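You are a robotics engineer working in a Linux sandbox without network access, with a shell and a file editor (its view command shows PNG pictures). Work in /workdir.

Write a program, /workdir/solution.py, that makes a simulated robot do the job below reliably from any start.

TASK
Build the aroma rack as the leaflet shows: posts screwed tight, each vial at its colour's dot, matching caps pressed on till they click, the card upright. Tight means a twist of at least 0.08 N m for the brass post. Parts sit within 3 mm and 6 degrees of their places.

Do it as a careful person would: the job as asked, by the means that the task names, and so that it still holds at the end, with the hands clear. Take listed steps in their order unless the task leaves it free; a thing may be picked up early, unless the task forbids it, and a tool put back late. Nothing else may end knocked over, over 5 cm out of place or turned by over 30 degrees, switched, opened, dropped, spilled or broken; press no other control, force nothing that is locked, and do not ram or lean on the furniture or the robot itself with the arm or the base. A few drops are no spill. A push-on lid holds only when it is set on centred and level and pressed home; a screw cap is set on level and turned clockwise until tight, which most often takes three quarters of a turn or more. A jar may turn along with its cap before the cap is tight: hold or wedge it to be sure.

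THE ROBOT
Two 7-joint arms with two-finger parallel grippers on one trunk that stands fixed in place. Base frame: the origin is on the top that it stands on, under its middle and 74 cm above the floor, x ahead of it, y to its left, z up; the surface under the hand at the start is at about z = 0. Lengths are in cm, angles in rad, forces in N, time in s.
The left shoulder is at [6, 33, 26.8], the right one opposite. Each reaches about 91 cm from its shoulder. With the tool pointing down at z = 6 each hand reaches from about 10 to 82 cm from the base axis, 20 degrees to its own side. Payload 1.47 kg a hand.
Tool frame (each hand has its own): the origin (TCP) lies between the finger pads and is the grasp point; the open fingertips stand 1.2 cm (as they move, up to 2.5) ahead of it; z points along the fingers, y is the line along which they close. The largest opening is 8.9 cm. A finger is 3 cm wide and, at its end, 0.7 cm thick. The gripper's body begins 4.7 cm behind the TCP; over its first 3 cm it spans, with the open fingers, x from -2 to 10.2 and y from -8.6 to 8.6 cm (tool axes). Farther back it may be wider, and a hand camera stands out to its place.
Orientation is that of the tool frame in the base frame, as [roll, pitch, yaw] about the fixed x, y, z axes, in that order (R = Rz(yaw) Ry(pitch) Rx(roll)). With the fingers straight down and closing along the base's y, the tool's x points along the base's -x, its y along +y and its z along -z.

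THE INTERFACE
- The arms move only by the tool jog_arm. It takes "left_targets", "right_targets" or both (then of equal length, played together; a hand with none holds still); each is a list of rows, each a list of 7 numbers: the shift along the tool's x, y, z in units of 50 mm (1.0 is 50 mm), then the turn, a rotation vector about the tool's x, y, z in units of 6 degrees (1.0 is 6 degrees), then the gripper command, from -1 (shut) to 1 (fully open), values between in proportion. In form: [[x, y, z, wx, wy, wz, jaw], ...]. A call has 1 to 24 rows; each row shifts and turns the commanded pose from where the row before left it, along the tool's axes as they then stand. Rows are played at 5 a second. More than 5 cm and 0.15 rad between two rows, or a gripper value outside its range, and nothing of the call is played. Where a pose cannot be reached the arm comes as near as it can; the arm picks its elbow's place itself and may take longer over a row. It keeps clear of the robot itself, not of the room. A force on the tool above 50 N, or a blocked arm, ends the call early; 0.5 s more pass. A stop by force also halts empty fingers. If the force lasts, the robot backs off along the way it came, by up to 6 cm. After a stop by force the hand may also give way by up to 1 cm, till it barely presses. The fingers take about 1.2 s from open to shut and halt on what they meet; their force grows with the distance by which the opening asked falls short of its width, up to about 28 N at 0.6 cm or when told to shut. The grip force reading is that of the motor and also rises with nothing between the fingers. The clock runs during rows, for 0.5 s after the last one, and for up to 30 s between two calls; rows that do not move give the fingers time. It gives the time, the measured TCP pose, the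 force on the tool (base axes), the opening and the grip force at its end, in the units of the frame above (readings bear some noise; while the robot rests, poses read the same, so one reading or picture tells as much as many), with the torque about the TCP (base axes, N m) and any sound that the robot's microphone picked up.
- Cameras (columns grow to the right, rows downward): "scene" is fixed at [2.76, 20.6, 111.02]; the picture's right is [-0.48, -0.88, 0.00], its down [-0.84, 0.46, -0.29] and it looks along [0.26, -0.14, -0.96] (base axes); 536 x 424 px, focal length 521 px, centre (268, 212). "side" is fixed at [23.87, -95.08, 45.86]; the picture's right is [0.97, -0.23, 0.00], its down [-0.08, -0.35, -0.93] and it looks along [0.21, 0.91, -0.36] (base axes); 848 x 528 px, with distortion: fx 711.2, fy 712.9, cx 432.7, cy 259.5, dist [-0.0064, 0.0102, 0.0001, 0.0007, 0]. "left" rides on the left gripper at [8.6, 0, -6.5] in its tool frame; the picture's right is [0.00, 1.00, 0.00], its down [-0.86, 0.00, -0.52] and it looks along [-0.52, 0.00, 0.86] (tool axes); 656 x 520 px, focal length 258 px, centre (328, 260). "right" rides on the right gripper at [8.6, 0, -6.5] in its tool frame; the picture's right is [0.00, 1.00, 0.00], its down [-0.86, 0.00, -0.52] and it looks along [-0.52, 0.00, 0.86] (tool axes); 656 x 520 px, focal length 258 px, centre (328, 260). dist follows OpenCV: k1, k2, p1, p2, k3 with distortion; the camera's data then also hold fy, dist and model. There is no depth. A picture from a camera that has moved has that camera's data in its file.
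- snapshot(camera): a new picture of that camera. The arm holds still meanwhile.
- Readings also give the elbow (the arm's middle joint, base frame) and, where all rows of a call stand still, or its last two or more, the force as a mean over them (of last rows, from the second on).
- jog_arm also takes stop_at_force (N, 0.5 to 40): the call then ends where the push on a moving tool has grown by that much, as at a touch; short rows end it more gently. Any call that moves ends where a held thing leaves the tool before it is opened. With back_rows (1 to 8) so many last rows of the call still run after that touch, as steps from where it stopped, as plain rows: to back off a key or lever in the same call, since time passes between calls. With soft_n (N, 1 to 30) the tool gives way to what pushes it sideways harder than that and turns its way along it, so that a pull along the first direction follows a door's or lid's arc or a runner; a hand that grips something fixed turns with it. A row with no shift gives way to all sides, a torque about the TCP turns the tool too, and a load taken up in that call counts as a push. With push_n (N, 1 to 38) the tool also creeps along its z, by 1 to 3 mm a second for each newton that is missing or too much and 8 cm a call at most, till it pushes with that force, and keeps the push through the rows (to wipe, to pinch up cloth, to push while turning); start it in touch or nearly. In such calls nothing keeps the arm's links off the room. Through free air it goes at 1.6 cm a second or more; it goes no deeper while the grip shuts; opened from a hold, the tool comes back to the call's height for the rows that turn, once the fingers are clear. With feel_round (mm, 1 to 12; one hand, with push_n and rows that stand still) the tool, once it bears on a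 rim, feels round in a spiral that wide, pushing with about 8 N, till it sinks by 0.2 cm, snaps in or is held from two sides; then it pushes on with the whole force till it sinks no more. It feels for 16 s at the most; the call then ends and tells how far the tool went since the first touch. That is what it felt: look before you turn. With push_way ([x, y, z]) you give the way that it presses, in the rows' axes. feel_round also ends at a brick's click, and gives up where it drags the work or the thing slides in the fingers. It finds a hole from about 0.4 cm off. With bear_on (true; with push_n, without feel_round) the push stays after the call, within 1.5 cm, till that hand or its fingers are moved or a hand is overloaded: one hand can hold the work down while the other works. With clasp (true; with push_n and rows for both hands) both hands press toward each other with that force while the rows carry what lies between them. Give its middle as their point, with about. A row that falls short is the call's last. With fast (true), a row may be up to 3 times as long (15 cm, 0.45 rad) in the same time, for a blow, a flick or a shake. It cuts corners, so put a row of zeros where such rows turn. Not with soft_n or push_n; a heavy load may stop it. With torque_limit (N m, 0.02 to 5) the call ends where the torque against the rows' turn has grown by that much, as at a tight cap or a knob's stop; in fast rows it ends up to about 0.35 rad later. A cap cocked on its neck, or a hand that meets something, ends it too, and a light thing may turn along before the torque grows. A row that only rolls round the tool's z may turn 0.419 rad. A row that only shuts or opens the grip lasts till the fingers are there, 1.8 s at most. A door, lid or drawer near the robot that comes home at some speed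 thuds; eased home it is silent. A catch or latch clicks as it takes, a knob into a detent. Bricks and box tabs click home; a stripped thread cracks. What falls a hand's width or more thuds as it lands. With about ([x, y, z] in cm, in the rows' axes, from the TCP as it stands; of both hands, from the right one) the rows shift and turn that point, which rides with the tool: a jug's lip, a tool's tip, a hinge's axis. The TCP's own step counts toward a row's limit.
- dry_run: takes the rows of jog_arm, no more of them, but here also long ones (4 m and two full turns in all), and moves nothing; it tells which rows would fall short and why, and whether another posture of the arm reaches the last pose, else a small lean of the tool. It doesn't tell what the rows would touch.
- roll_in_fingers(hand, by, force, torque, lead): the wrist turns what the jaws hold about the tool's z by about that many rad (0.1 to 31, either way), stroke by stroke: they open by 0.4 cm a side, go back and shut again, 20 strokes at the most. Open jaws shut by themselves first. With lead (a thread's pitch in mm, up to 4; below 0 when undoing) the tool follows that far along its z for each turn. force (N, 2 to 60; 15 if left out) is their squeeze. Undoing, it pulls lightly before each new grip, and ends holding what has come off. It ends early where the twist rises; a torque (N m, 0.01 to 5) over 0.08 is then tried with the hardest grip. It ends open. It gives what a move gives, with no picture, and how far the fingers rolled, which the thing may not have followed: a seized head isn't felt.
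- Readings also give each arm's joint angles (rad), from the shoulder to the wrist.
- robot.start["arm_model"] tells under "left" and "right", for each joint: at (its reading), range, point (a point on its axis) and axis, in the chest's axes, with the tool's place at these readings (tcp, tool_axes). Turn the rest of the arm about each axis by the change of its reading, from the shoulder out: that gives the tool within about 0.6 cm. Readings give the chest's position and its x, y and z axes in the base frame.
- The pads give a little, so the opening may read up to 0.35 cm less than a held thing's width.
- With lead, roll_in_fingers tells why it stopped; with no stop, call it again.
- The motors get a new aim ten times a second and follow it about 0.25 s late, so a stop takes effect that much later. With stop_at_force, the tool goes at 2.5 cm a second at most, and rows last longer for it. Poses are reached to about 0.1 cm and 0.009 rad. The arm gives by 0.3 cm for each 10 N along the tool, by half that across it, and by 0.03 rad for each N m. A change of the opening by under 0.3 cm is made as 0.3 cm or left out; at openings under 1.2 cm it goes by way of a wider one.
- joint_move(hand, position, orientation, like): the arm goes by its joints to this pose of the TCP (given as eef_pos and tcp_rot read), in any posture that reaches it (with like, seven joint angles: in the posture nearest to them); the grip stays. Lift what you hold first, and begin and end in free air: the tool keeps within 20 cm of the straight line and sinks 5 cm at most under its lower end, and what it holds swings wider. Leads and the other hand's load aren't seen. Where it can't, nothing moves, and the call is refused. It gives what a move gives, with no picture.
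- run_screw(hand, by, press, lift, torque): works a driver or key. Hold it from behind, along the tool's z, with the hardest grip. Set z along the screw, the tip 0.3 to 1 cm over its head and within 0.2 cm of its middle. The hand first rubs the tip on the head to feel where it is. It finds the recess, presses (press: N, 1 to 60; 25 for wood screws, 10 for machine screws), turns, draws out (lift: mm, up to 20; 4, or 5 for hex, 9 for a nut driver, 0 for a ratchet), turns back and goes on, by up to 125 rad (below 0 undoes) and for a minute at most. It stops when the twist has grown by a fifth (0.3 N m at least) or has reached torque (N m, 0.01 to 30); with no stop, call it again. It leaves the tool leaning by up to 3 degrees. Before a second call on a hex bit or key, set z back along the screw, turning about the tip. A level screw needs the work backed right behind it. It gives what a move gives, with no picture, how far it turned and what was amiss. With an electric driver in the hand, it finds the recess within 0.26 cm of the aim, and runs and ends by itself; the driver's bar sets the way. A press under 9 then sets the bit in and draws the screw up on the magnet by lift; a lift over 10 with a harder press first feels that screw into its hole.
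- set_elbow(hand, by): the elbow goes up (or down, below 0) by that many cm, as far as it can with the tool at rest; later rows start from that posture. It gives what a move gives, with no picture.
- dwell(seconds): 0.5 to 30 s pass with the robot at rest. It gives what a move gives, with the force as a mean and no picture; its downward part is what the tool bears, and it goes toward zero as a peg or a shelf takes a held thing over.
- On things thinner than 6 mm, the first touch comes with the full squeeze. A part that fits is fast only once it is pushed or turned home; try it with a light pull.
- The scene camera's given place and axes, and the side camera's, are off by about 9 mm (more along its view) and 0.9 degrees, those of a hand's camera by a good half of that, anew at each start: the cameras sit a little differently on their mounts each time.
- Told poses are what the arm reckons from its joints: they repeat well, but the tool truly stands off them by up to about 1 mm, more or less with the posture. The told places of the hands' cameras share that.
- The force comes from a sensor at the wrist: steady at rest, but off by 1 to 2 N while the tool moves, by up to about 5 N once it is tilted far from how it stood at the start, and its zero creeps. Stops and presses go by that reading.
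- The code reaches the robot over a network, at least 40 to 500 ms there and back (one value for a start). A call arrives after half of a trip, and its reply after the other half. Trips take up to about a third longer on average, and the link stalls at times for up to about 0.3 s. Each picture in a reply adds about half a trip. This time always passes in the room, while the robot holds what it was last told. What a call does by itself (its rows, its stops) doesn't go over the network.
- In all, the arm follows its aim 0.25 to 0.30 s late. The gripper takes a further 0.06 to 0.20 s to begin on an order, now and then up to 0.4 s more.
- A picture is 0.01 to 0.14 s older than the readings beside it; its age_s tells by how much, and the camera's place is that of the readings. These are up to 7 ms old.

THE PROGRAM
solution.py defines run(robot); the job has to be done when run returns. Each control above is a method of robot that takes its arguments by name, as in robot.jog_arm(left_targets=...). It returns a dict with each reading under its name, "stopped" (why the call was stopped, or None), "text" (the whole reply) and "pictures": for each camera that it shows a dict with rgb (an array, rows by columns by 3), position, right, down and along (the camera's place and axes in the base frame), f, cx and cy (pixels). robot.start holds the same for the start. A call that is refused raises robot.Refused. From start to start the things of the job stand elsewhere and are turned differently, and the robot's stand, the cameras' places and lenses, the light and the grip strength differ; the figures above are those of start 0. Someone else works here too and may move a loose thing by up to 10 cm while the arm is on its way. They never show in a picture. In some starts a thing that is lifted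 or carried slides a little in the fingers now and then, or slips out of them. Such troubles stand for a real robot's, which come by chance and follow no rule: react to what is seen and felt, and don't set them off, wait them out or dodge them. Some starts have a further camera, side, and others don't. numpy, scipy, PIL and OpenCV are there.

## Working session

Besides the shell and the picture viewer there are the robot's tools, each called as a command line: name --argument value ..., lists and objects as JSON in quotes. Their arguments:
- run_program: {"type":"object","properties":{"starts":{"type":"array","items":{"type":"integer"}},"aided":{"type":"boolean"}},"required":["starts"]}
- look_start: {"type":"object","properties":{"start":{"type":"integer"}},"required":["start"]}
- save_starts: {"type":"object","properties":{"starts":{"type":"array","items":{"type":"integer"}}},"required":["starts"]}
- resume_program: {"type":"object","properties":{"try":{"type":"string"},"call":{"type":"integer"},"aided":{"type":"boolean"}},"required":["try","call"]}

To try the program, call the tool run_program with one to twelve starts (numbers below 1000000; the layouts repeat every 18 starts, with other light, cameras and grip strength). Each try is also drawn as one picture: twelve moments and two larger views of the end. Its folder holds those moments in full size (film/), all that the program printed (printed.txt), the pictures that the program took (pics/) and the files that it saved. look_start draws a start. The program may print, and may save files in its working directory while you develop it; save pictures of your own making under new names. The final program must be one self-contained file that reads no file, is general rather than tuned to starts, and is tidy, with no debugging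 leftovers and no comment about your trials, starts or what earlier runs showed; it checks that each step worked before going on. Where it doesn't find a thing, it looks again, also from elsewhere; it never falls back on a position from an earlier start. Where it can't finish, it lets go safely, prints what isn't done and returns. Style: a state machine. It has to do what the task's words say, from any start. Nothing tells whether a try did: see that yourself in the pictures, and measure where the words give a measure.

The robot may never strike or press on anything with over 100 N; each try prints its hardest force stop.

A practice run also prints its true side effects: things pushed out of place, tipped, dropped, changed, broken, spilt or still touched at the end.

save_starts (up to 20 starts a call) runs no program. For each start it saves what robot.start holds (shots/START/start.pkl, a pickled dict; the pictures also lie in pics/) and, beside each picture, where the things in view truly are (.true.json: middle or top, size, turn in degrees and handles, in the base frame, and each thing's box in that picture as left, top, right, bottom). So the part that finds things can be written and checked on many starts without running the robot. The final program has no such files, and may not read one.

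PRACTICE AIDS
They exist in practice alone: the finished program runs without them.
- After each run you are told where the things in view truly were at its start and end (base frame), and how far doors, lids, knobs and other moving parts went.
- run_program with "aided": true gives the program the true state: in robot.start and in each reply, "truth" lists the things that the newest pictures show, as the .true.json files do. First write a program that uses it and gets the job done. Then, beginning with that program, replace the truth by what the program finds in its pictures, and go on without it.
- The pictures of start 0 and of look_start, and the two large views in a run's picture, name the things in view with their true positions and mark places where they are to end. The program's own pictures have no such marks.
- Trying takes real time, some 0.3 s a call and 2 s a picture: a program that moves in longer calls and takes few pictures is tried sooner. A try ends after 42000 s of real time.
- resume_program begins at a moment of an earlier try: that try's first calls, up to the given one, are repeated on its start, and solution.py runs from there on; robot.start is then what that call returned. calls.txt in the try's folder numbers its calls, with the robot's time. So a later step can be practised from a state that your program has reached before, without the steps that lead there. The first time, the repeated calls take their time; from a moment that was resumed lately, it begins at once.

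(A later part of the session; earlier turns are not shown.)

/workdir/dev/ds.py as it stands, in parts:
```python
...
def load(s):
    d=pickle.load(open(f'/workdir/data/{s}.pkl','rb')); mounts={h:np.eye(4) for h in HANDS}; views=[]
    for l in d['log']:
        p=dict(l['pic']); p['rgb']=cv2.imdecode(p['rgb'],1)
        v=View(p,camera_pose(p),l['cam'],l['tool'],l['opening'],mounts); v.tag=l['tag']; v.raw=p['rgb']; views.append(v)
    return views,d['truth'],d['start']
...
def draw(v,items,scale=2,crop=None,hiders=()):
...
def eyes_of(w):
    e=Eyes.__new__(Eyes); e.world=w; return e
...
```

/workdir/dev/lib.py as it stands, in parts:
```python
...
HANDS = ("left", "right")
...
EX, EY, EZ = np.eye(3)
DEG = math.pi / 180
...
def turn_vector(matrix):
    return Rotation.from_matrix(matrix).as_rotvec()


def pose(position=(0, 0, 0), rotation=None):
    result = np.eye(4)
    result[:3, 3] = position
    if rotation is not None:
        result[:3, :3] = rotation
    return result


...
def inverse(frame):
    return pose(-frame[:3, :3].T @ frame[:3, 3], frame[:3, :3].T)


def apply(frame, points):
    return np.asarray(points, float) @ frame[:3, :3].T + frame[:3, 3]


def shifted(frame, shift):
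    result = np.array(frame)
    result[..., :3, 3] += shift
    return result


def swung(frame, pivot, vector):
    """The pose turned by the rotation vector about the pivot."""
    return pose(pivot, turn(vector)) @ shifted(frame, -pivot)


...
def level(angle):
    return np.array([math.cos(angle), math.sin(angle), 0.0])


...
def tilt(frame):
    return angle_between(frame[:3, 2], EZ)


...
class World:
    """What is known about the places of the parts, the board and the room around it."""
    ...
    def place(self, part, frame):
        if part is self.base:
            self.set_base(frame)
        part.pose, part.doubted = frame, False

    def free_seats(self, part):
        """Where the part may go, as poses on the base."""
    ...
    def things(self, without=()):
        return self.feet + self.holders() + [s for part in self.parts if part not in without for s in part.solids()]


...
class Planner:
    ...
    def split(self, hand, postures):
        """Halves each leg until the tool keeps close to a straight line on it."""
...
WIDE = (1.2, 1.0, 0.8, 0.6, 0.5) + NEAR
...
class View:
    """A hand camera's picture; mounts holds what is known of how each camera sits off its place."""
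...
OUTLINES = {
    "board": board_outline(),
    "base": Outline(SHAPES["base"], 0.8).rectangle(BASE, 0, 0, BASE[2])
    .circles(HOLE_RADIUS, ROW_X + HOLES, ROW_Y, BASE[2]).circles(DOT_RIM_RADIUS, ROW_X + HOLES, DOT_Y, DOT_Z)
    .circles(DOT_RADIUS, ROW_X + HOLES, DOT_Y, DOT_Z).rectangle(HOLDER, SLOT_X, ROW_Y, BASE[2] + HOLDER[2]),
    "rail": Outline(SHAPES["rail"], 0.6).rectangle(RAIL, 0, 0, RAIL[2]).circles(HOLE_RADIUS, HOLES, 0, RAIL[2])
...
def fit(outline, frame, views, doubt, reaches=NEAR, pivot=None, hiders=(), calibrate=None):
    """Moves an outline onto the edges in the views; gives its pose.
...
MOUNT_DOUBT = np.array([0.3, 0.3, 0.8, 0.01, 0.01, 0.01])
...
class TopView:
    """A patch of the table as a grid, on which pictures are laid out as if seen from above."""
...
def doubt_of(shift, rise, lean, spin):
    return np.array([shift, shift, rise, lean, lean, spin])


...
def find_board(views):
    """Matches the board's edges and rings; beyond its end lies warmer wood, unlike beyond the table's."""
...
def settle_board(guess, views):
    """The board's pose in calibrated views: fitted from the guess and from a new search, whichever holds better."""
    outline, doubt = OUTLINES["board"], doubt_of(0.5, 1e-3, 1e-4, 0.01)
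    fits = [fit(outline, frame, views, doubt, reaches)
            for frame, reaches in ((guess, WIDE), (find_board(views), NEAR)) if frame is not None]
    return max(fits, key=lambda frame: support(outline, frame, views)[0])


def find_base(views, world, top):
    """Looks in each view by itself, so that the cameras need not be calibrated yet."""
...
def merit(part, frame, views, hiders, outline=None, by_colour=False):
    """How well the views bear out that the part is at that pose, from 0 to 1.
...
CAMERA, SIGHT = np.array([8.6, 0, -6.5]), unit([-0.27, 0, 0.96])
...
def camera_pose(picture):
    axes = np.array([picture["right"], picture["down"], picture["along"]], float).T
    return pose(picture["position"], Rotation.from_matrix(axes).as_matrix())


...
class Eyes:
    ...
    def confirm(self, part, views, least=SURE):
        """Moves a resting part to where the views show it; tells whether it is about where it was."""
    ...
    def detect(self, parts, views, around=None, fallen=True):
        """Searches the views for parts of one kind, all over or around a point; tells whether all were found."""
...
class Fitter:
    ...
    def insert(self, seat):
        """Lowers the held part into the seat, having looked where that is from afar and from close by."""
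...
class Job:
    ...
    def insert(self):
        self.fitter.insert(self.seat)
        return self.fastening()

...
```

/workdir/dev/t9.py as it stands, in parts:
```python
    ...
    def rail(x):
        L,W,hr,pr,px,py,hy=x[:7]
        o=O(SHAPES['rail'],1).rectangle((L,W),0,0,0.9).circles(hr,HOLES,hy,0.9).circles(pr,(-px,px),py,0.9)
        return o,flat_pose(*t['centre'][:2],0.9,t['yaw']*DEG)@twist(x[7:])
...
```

```bash
cd /workdir && ls runs/080_start600/ && ls runs/080_start600/pics | head -12 && cat runs/080_start600/pics/272_right.json && cat dev/lib.py | head -30 && cat dev/build.sh && cat src/e_body.py
```

```text
calls.txt
film
film.png
pics
printed.txt
solution.py
000_left.json
000_left.png
000_right.json
000_right.png
000_scene.json
000_scene.png
000_side.json
000_side.png
005_right.json
005_right.png
009_right.json
009_right.png
{"position": [26.9, 24.9, 26.59], "right": [1.0, -0.0001, -0.0003], "down": [0.0001, -0.857, 0.5153], "along": [-0.0002, -0.5153, -0.857], "f": 258.1, "cx": 328.0, "cy": 260.0, "age_s": 0.034}"""Builds the aroma rack: base, posts, rail, vials, caps and card, in the leaflet's order.

Lengths are in cm, angles in rad, forces in N.  A pose is a 4 x 4 matrix in the base frame.
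"""
import itertools
import math
from collections import Counter, defaultdict, namedtuple

import cv2
import numpy as np
from scipy.optimize import linear_sum_assignment
from scipy.sparse.csgraph import dijkstra
from scipy.spatial.transform import Rotation

HANDS = ("left", "right")
OTHER = {"left": "right", "right": "left"}
EX, EY, EZ = np.eye(3)
DEG = math.pi / 180


# ---------------------------------------------------------------------------------------------
# Geometry
# ---------------------------------------------------------------------------------------------

def turn(vector):
    return Rotation.from_rotvec(vector).as_matrix()


def turn_vector(matrix):
    return Rotation.from_matrix(matrix).as_rotvec()
#!/bin/bash
# build.sh dev | final | file
cd /workdir; cat src/[a-z]_*.py dev/note.py > dev/lib.py
if [ "$1" = final ]; then python dev/strip.py; elif [ "$1" = dev ]; then cat dev/lib.py dev/tail.py > solution.py; else cat dev/lib.py $1 > solution.py; fi
python -c "import ast;ast.parse(open('solution.py').read())"

# ---------------------------------------------------------------------------------------------
# Moving
# ---------------------------------------------------------------------------------------------

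ROW_SHIFT, ROW_TURN, ROW_TIME, CALL_ROWS = 5.0, 6 * DEG, 0.2, 24


class Body:
    """The robot's controls in terms of poses, with its readings and what each hand holds."""

    def __init__(self, robot, planner):
        self.robot, self.planner = robot, planner
        self.reading, self.heard, self.barred = robot.start, [], []
        self.aim = {hand: self.tool(hand) for hand in HANDS}
        self.jaw = {hand: OPEN for hand in HANDS}
        self.load = {hand: None for hand in HANDS}
        self.retreat = {hand: None for hand in HANDS}
        self.trail = {hand: [] for hand in HANDS}

    def tool(self, hand):
        rotation = Rotation.from_euler("xyz", self.reading[hand + "_tcp_rot"]).as_matrix()
        return pose(self.reading[hand + "_eef_pos"], rotation)

    def posture(self, hand):
        return np.array(self.reading[hand + "_joint angles"], float)

    def opening(self, hand):
        return self.reading[hand + "_gripper_width"]

    def force(self, hand):
        return np.array(self.reading.get(hand + "_mean force", self.reading[hand + "_contact_force"]), float)

    def call(self, control, **arguments):
        try:
            self.reading = getattr(self.robot, control)(**arguments)
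        except self.robot.Refused as refusal:
            raise NoWay(f"{control} was refused: {refusal}") from None
        self.heard += [line for line in self.reading["text"].splitlines() if line.startswith("heard")]
        return self.reading

    def rest(self, seconds=0.5):
        self.call("dwell", seconds=seconds)

    def take_aim(self, hand):
        """Takes the measured pose for the commanded one; right for a hand that nothing pushes."""
        self.aim[hand] = self.tool(hand)

    def row(self, hand, start, end):
        step = inverse(start) @ end
        jaw = float(np.clip(2 * self.jaw[hand] / OPEN - 1, -1, 1))
        return [*(step[:3, 3] / ROW_SHIFT).tolist(), *(turn_vector(step[:3, :3]) / ROW_TURN).tolist(), jaw]

    def still_rows(self, hand, count):
        return [self.row(hand, np.eye(4), np.eye(4))] * count

    def move(self, hand, *targets, speed=12.0, settle=1, **options):
        """Straight lines through the targets; tells whether they were all played."""
        poses = [self.aim[hand]]
        for target in targets:
            start = poses[-1]
            distance, angle = gap(start, target)
            count = max(1, math.ceil(distance / (speed * ROW_TIME)), math.ceil(angle / min(0.14, speed / 60)))
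            poses += [between(start, target, (step + 1) / count) for step in range(count)]
        rows = [self.row(hand, a, b) for a, b in zip(poses, poses[1:])] + self.still_rows(hand, settle)
        for first in range(0, len(rows), CALL_ROWS):
            reply = self.call("jog_arm", **{hand + "_targets": rows[first:first + CALL_ROWS]}, **options)
            if reply["stopped"] or "out of reach" in reply["text"]:
                self.take_aim(hand)
                return False
        self.aim[hand] = poses[-1]
        return True

    def go(self, hand, *targets, **options):
        """A move through free air, which has to arrive."""
        if not self.move(hand, *targets, **options):
            raise Trouble(f"the {hand} hand was stopped: {self.reading['stopped'] or 'out of reach'}")
        distance, angle = gap(self.tool(hand), self.aim[hand])
        if distance > 0.25 or angle > 0.02:
            self.take_aim(hand)

    def set_jaw(self, hand, opening):
        self.jaw[hand] = opening
        self.call("jog_arm", **{hand + "_targets": self.still_rows(hand, 2)})
        return self.opening(hand)

    def back_off(self, hand):
        """Rises straight up to where the hand began its way down among the things."""
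        top, self.retreat[hand] = self.retreat[hand], None
        if top is not None:
            self.go(hand, shifted(self.aim[hand], max(0.0, top[2, 3] - self.aim[hand][2, 3]) * EZ), speed=8)

    def swing(self, hand, posture, target=None, halvings=2):
        """One joint move; where the robot refuses it, it is tried in two halves."""
        tool = self.planner.arms[hand].tool(posture[None])[0] if target is None else target
        angles = Rotation.from_matrix(tool[:3, :3]).as_euler("xyz")
        try:
            reply = self.call("joint_move", hand=hand, position=tool[:3, 3].tolist(),
                              orientation=angles.tolist(), like=posture.tolist())
        except NoWay:
            if not halvings:
                raise
            self.swing(hand, (self.posture(hand) + posture) / 2, None, halvings - 1)
            return self.swing(hand, posture, target, halvings - 1)
        self.aim[hand] = tool
        if reply["stopped"] or gap(self.tool(hand), tool)[0] > 0.5:
            self.take_aim(hand)
            if "left the tool" in (reply["stopped"] or ""):
                raise Trouble(f"the {hand} hand has lost its load")
            raise Blocked(f"the {hand} arm was stopped: {reply['stopped']}")

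    def travel(self, hand, goal, target=None):
        """Brings the arm into the goal posture by joint moves, each checked from where it starts.

        A blocked arm goes back the way it came, and its goal is barred to later looks.
        """
        planner, route = self.planner, []
        self.back_off(hand)
        state = max(self.opening(hand), 1.0), self.load[hand], self.posture(OTHER[hand])
        for _ in range(12):
            if not route or not planner.is_free(hand, self.posture(hand), route[0], *state):
                route = planner.route(hand, self.posture(hand), goal, self.trail[hand], *state)
            posture = route.pop(0)
            self.trail[hand].append(self.posture(hand))
            try:
                self.swing(hand, posture, None if route else target)
            except Blocked:
                self.barred.append(planner.arms[hand].tool(goal[None])[0, :3, 3])
                self.swing(hand, self.trail[hand].pop())
                raise
            if not route:
                return
        raise NoWay(f"the {hand} arm does not get into its posture")

    def is_parked(self, hand):
        return self.tool(hand)[2, 3] > 55

    def park(self, hand):
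        if not self.is_parked(hand):
            self.travel(hand, PARKED)

    def reach(self, hand, target, posture, opening=None):
        """Parks the other arm and brings the tool to the target in the given posture, with that opening."""
        self.park(OTHER[hand])
        if opening is not None and opening < self.jaw[hand]:
            self.back_off(hand)
            self.set_jaw(hand, opening)
        self.travel(hand, posture, target)
        if opening is not None:
            self.set_jaw(hand, opening)
```

```bash
cd /workdir && cat > dev/a600.py <<'EOF'
import sys,glob,json; sys.path.insert(0,'/workdir/dev')
from ds import *
d='/workdir/runs/080_start600'
mounts={h:np.eye(4) for h in HANDS}
right=np.array([0,1,0.]); down=np.array([-0.857,0,-0.5153]); along=np.array([-0.5153,0,0.857])
cam_in_tool=pose(CAMERA,Rotation.from_matrix(np.array([right,down,along]).T).as_matrix())
V={}
for f in sorted(glob.glob(d+'/pics/*.png')):
    name=f.split('/')[-1][:-4]; n,h=name.split('_')
    if n=='000' or int(n)>460: continue
    p=json.load(open(f[:-4]+'.json')); p['rgb']=cv2.imread(f)[:,:,::-1]
    told=camera_pose(p)
    V[int(n)]=(p,told,h)
def view(n,opening=8.8):
    p,told,h=V[n]; v=View(p,told,h,told@inverse(cam_in_tool),opening,mounts); v.raw=p['rgb']; return v
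if __name__=='__main__':
    ns=sorted(V); print(ns[:40])
    views=[view(n) for n in ns[:12]]
    w=World(); w.board=find_board(views); w.place(w.base,find_base(views,w,TopView()))
    close=[view(n) for n in ns[12:24]]
    frame,doubt=w.base.pose,doubt_of(1,0.6,0.06,0.05)
    for _ in range(3): frame=fit(OUTLINES['base'],frame,views+close,doubt,WIDE,calibrate=MOUNT_DOUBT)
    print(merit(w.base,frame,close,[]),frame)
    w.board=settle_board(w.board,views)
    pickle.dump((mounts,frame,w.board),open('/workdir/data/600.cal','wb'))
EOF
python dev/a600.py
```

```text
[5, 9, 13, 17, 20, 24, 31, 35, 39, 43, 47, 51, 55, 58, 64, 68, 71, 79, 83, 86, 92, 95, 103, 108, 114, 118, 121, 124, 128, 134, 140, 144, 147, 151, 154, 156, 167, 170, 173, 180]
0.7444035277628218 [[-0.04  0.99 -0.14 12.2 ]
 [-1.   -0.04 -0.   -1.03]
 [-0.01  0.14  0.99  0.8 ]
 [ 0.    0.    0.    1.  ]]
```

```bash
cd /workdir && cat > dev/a600b.py <<'EOF'
from a600 import *
m,F,B=pickle.load(open('/workdir/data/600.cal','rb')); mounts.update(m)
print({h:np.r_[m[h][:3,3],turn_vector(m[h][:3,:3])/DEG] for h in m})
w=World(); w.board=B; print(B)
w.rail.seat=w.free_seats(w.rail)[0]; w.base.pose=F
ns=[272,275,278,315,318,322]
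vs=[view(n) for n in ns]
w.place(w.base,None); f=find_base(vs,w,TopView()); w.place(w.base,f); print(f)
e=eyes_of(w); print(e.confirm(w.base,vs))
pre=[view(261)]
print(e.detect(w.vials,pre,fallen=False),[(v.name,None if v.pose is None else v.pose[:3,3]) for v in w.vials])
red=w.vials[0]; P0=red.pose.copy()
for v in w.vials[1:]: 
    if v.pose is not None: print(v.name,e.confirm(v,vs),v.pose[:3,3])
hid=w.things([red])
print('old pose merit',merit(red,P0,vs,hid))
for rise in (0,0.5,1,1.5,2.2):
    f=fit(OUTLINES['vial'],shifted(P0,rise*EZ),vs,doubt_of(0.6,0.6,0.1,1e-3),WIDE,pose(apply(P0,7*EZ)),hid)
    print(rise,merit(red,f,vs,hid),f[:3,3]-P0[:3,3],tilt(f)/DEG,apply(f,8*EZ)-apply(P0,8*EZ))
    best=f
ims=[draw(v,[(OUTLINES['vial'],best)],3,(apply(P0,5*EZ),450),hid) for v in vs]
cv2.imwrite('/workdir/v/a.png',np.vstack([np.hstack(ims[:3]),np.hstack(ims[3:])]))
pickle.dump((w,P0,best),open('/workdir/data/600.w','wb'))
EOF
cd dev && python a600b.py
```

```text
{'left': array([-0.01, -0.21, -1.5 , -0.14,  0.5 ,  0.14]), 'right': array([ 0.1 , -0.66, -0.37, -0.9 , -0.47,  0.06])}
[[ 1.   -0.02 -0.   29.68]
 [ 0.02  1.   -0.   -6.85]
 [ 0.    0.    1.    0.  ]
 [ 0.    0.    0.    1.  ]]
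[[-0.33  0.94 -0.   25.39]
 [-0.94 -0.33 -0.   -4.87]
 [-0.   -0.    1.    1.09]
 [ 0.    0.    0.    1.  ]]
TrueTraceback (most recent call last):
  File "/workdir/dev/a600b.py", line 11, in <module>
    print(e.detect(w.vials,pre,fallen=False),[(v.name,None if v.pose is None else v.pose[:3,3]) for v in w.vials])
          ~~~~~~~~^^^^^^^^^^^^^^^^^^^^^^^^^^
  File "/workdir/dev/lib.py", line 1829, in detect
    frames = find_standing(parts, views, world, top)
  File "/workdir/dev/lib.py", line 1526, in find_standing
    for start in starts + [world.base.pose @ seat for part in parts for seat in world.free_seats(part)]:
                                                                                ~~~~~~~~~~~~~~~~^^^^^^
  File "/workdir/dev/lib.py", line 449, in free_seats
    return [flat_pose(ROW_X + HOLES[self.dots.index(part.colour)], ROW_Y, height)]
                                    ^^^^^^^^^^^^^^^
AttributeError: 'NoneType' object has no attribute 'index'
```

View /workdir/v/a.png

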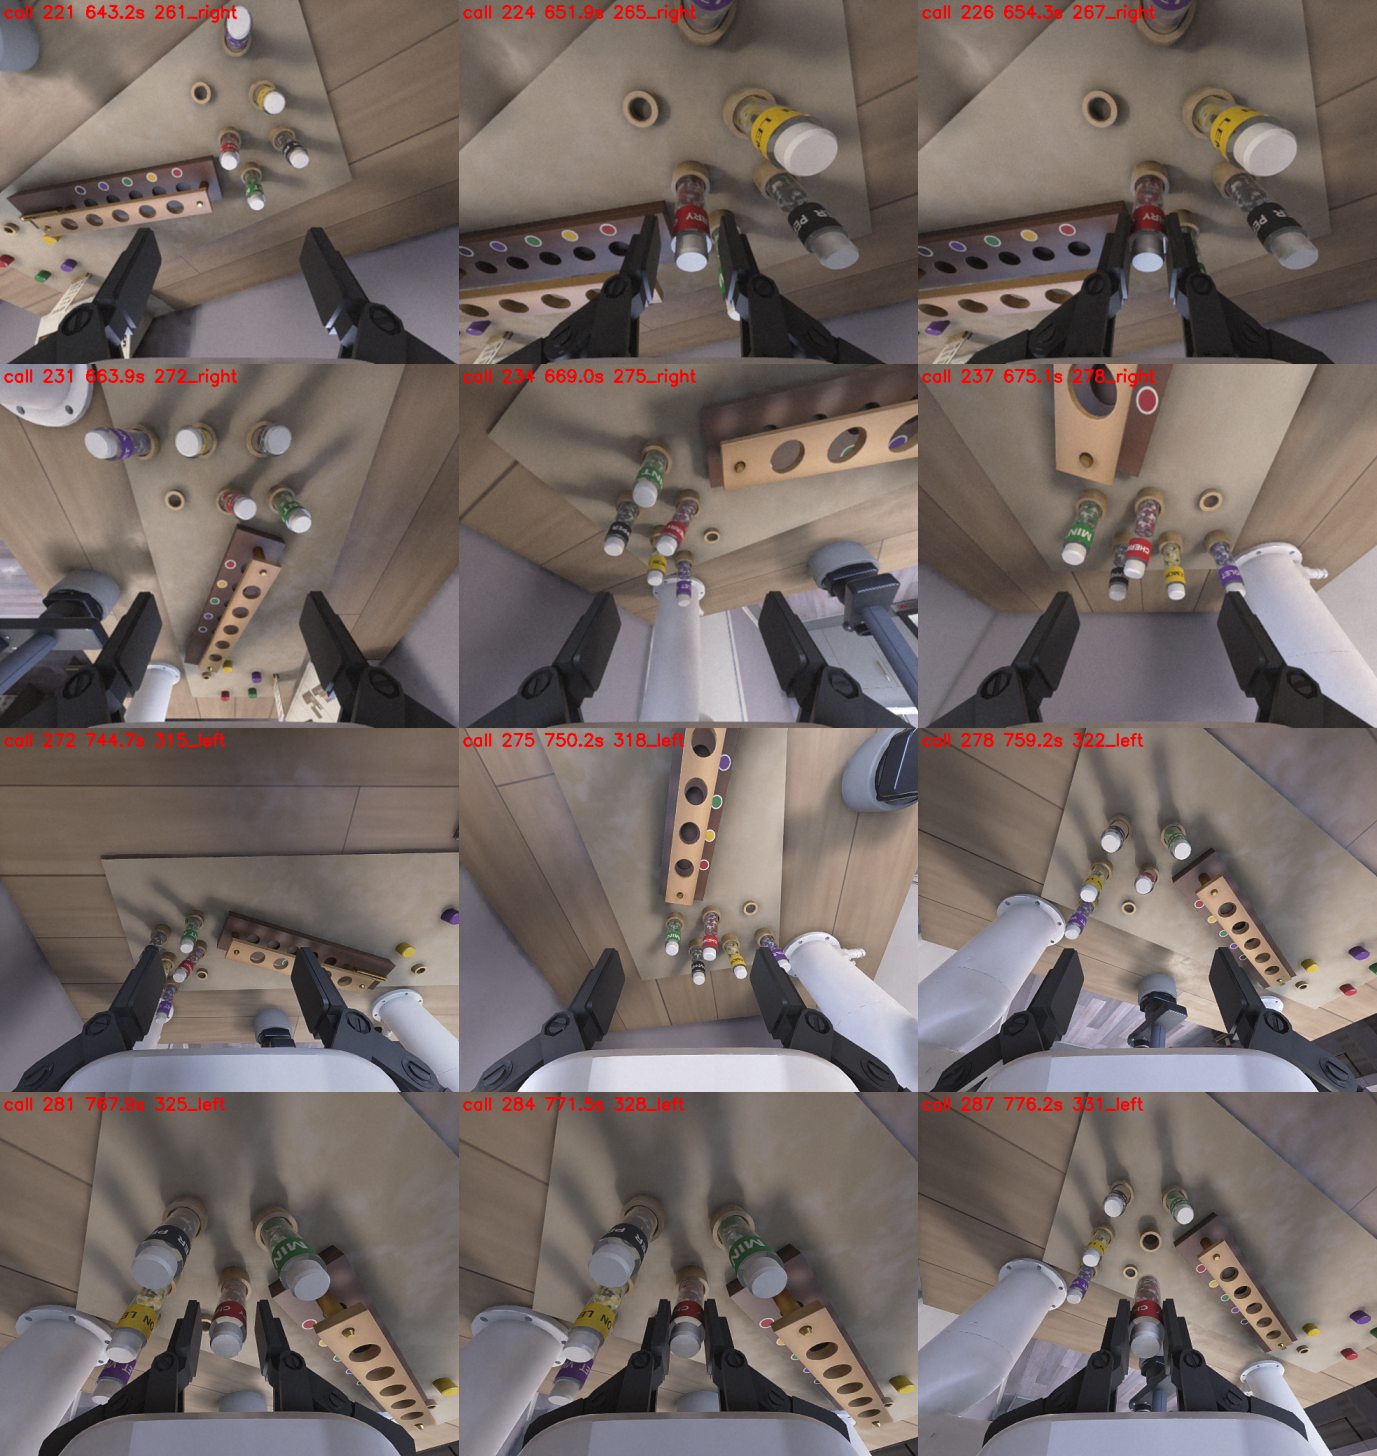

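```bash
cd /workdir && sed -i 's/^e=eyes_of(w); print(e.confirm(w.base,vs))/w.dots=dot_colours(f,vs); print(w.dots); w.place(w.base,fit(OUTLINES["rack"],f,vs,doubt_of(0.5,0.5,0.02,0.02),WIDE)); print(w.base.pose); e=eyes_of(w)/' dev/a600b.py && cd dev && python a600b.py; grep -n snapshot ../runs/080_start600/calls.txt | head -30 | tr '\n' ';'; ls ../runs/080_start600/pics/*.png | head -34 | xargs -n1 basename | tr '\n' ' '
```

```text
{'left': array([-0.01, -0.21, -1.5 , -0.14,  0.5 ,  0.14]), 'right': array([ 0.1 , -0.66, -0.37, -0.9 , -0.47,  0.06])}
[[ 1.   -0.02 -0.   29.68]
 [ 0.02  1.   -0.   -6.85]
 [ 0.    0.    1.    0.  ]
 [ 0.    0.    0.    1.  ]]
[[-0.33  0.94 -0.   25.39]
 [-0.94 -0.33 -0.   -4.87]
 [-0.   -0.    1.    1.09]
 [ 0.    0.    0.    1.  ]]
['red', 'yellow', 'green', 'purple', 'black']
[[-0.33  0.94  0.   25.33]
 [-0.94 -0.33 -0.   -5.01]
 [-0.   -0.    1.    0.98]
 [ 0.    0.    0.    1.  ]]
True [('red vial', array([26.91, 18.  ,  0.9 ])), ('yellow vial', array([16.73, 24.81,  0.9 ])), ('green vial', array([34.  , 18.04,  0.9 ])), ('purple vial', array([23.72, 24.89,  0.9 ])), ('black vial', array([30.81, 25.08,  0.9 ]))]
yellow vial True [16.63 24.9   0.9 ]
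green vial True [33.74 18.2   0.91]
purple vial True [23.66 24.99  0.91]
black vial True [30.68 25.19  0.91]
old pose merit 0.1167865217660385
0 0.07946218725672878 [-1.27 -1.41  0.54] 14.271843180938102 [ 0.4  -0.26  0.29]
0.5 0.04397025718283278 [-0.06 -3.45  0.86] 21.508838783431766 [ 0.09 -0.47  0.31]
1 0.07886611024560744 [ 0.2  -3.94  1.44] 26.854651537815613 [-0.   -0.29  0.58]
1.5 0.08144598986019316 [-0.55 -3.55  1.74] 25.086801265565164 [ 0.01 -0.15  0.99]
2.2 0.12780449658558368 [-0.29 -3.18  2.1 ] 25.420010600440325 [-0.41  0.29  1.32]
4:4 9.4 s snapshot;7:7 14.7 s snapshot;10:10 22.9 s snapshot;13:13 27.1 s snapshot;16:16 30.5 s snapshot;19:19 35.6 s snapshot;24:24 49.2 s snapshot;27:27 54.1 s snapshot;30:30 61.3 s snapshot;33:33 65.5 s snapshot;36:36 70.7 s snapshot;39:39 75.7 s snapshot;42:42 82.1 s snapshot;45:45 85.8 s snapshot;49:49 92.7 s snapshot;52:52 96.5 s snapshot;55:55 101.5 s snapshot;61:61 112.0 s snapshot;64:64 116.7 s snapshot;67:67 121.4 s snapshot;71:71 157.9 s snapshot;74:74 161.9 s snapshot;80:80 177.2 s snapshot;85:85 186.0 s snapshot;90:90 196.8 s snapshot;93:93 203.8 s snapshot;96:96 207.3 s snapshot;99:99 211.4 s snapshot;102:102 215.3 s snapshot;107:107 227.5 s snapshot;000_left.png 000_right.png 000_scene.png 000_side.png 005_right.png 009_right.png 013_right.png 017_right.png 020_right.png 024_right.png 031_left.png 035_left.png 039_left.png 043_left.png 047_left.png 051_left.png 055_left.png 058_left.png 064_left.png 068_left.png 071_left.png 079_right.png 083_right.png 086_right.png 092_right.png 095_right.png 103_left.png 108_left.png 114_left.png 118_left.png 121_left.png 124_left.png 128_left.png 134_left.png 
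```

View /workdir/v/a.png

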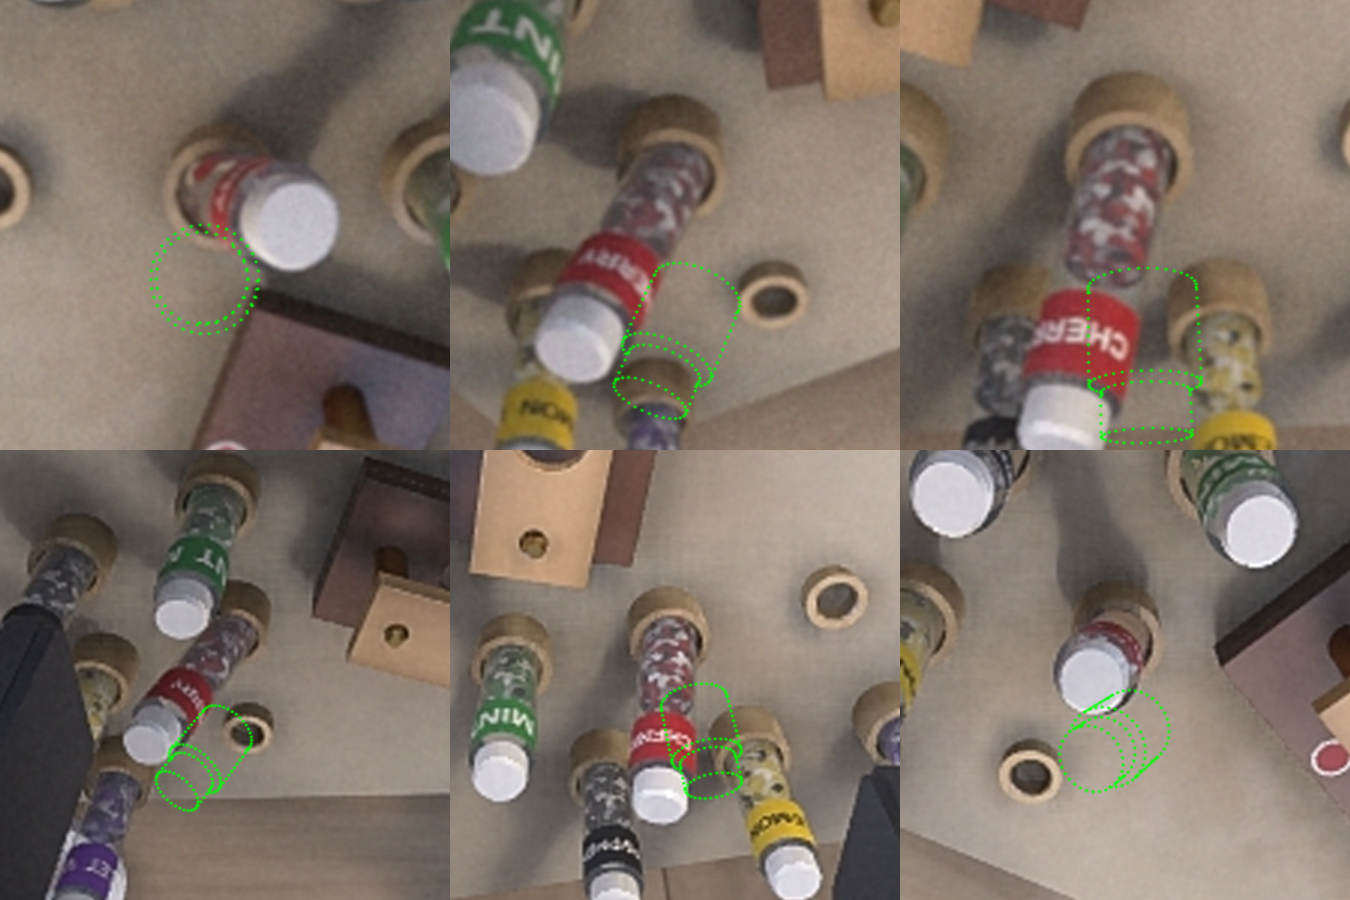

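```bash
cd /workdir && cat > dev/a600c.py <<'EOF'
from a600 import *
m,F,B=pickle.load(open('/workdir/data/600.cal','rb')); mounts.update(m)
w,P0,_=pickle.load(open('/workdir/data/600.w','rb')); red=w.vials[0]; hid=w.things([red])
ns=[272,275,278,315,318,322]; vs=[view(n) for n in ns]
res=[]
for lean in (8,14):
  for yaw in range(0,360,45):
    for rise in (0,0.8):
        s=shifted(swung(P0,apply(P0,1.5*EZ),lean*DEG*level(yaw*DEG)),rise*EZ)
        f=fit(OUTLINES['vial'],s,vs,doubt_of(0.6,0.6,0.1,1e-3),WIDE,pose(apply(s,8*EZ)),hid)
        res.append((merit(red,f,vs,hid),f))
res.sort(key=lambda r:-r[0])
for sc,f in res[:4]: print(sc,f[:3,3]-P0[:3,3],tilt(f)/DEG,apply(f,8*EZ)-apply(P0,8*EZ))
best=res[0][1]
ims=[draw(v,[(OUTLINES['vial'],best)],3,(apply(P0,5*EZ),450),hid) for v in vs]
cv2.imwrite('/workdir/v/a.png',np.vstack([np.hstack(ims[:3]),np.hstack(ims[3:])]))
pickle.dump((w,P0,best),open('/workdir/data/600.w','wb'))
e=eyes_of(w)
for group in ([272,275],[272,275,278],[n for n in V if 280<n<300],[n for n in V if 300<n<320]):
    w.place(red,None); vv=[view(n) for n in group]
    print(group,e.detect([red],vv,np.array([*P0[:2,3],1.5])))
    if red.pose is not None: print(red.pose[:3,3]-P0[:3,3],tilt(red.pose)/DEG,apply(red.pose,8*EZ)-apply(P0,8*EZ))
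EOF
cd dev && python a600c.py
```

```text
0.7398604853639882 [-0.41  0.02  1.03] 16.005945171989172 [1.19 1.63 0.72]
0.5332186007098606 [-0.59 -0.22  0.28] 16.461496116574207 [ 1.01  1.47 -0.05]
0.41128769262015813 [0.01 2.43 0.98] 12.021001677913967 [1.11 1.18 0.8 ]
0.3532799358014274 [-0.93  3.92  1.52] 28.071775178002696 [1.25 0.86 0.58]
[272, 275] False
[272, 275, 278] False
[282, 285, 288, 291, 294, 297] False
[303, 306, 309, 312, 315, 318] True
[1.09 1.59 0.04] 0.8606056146940996 [1.25 1.67 0.04]
```

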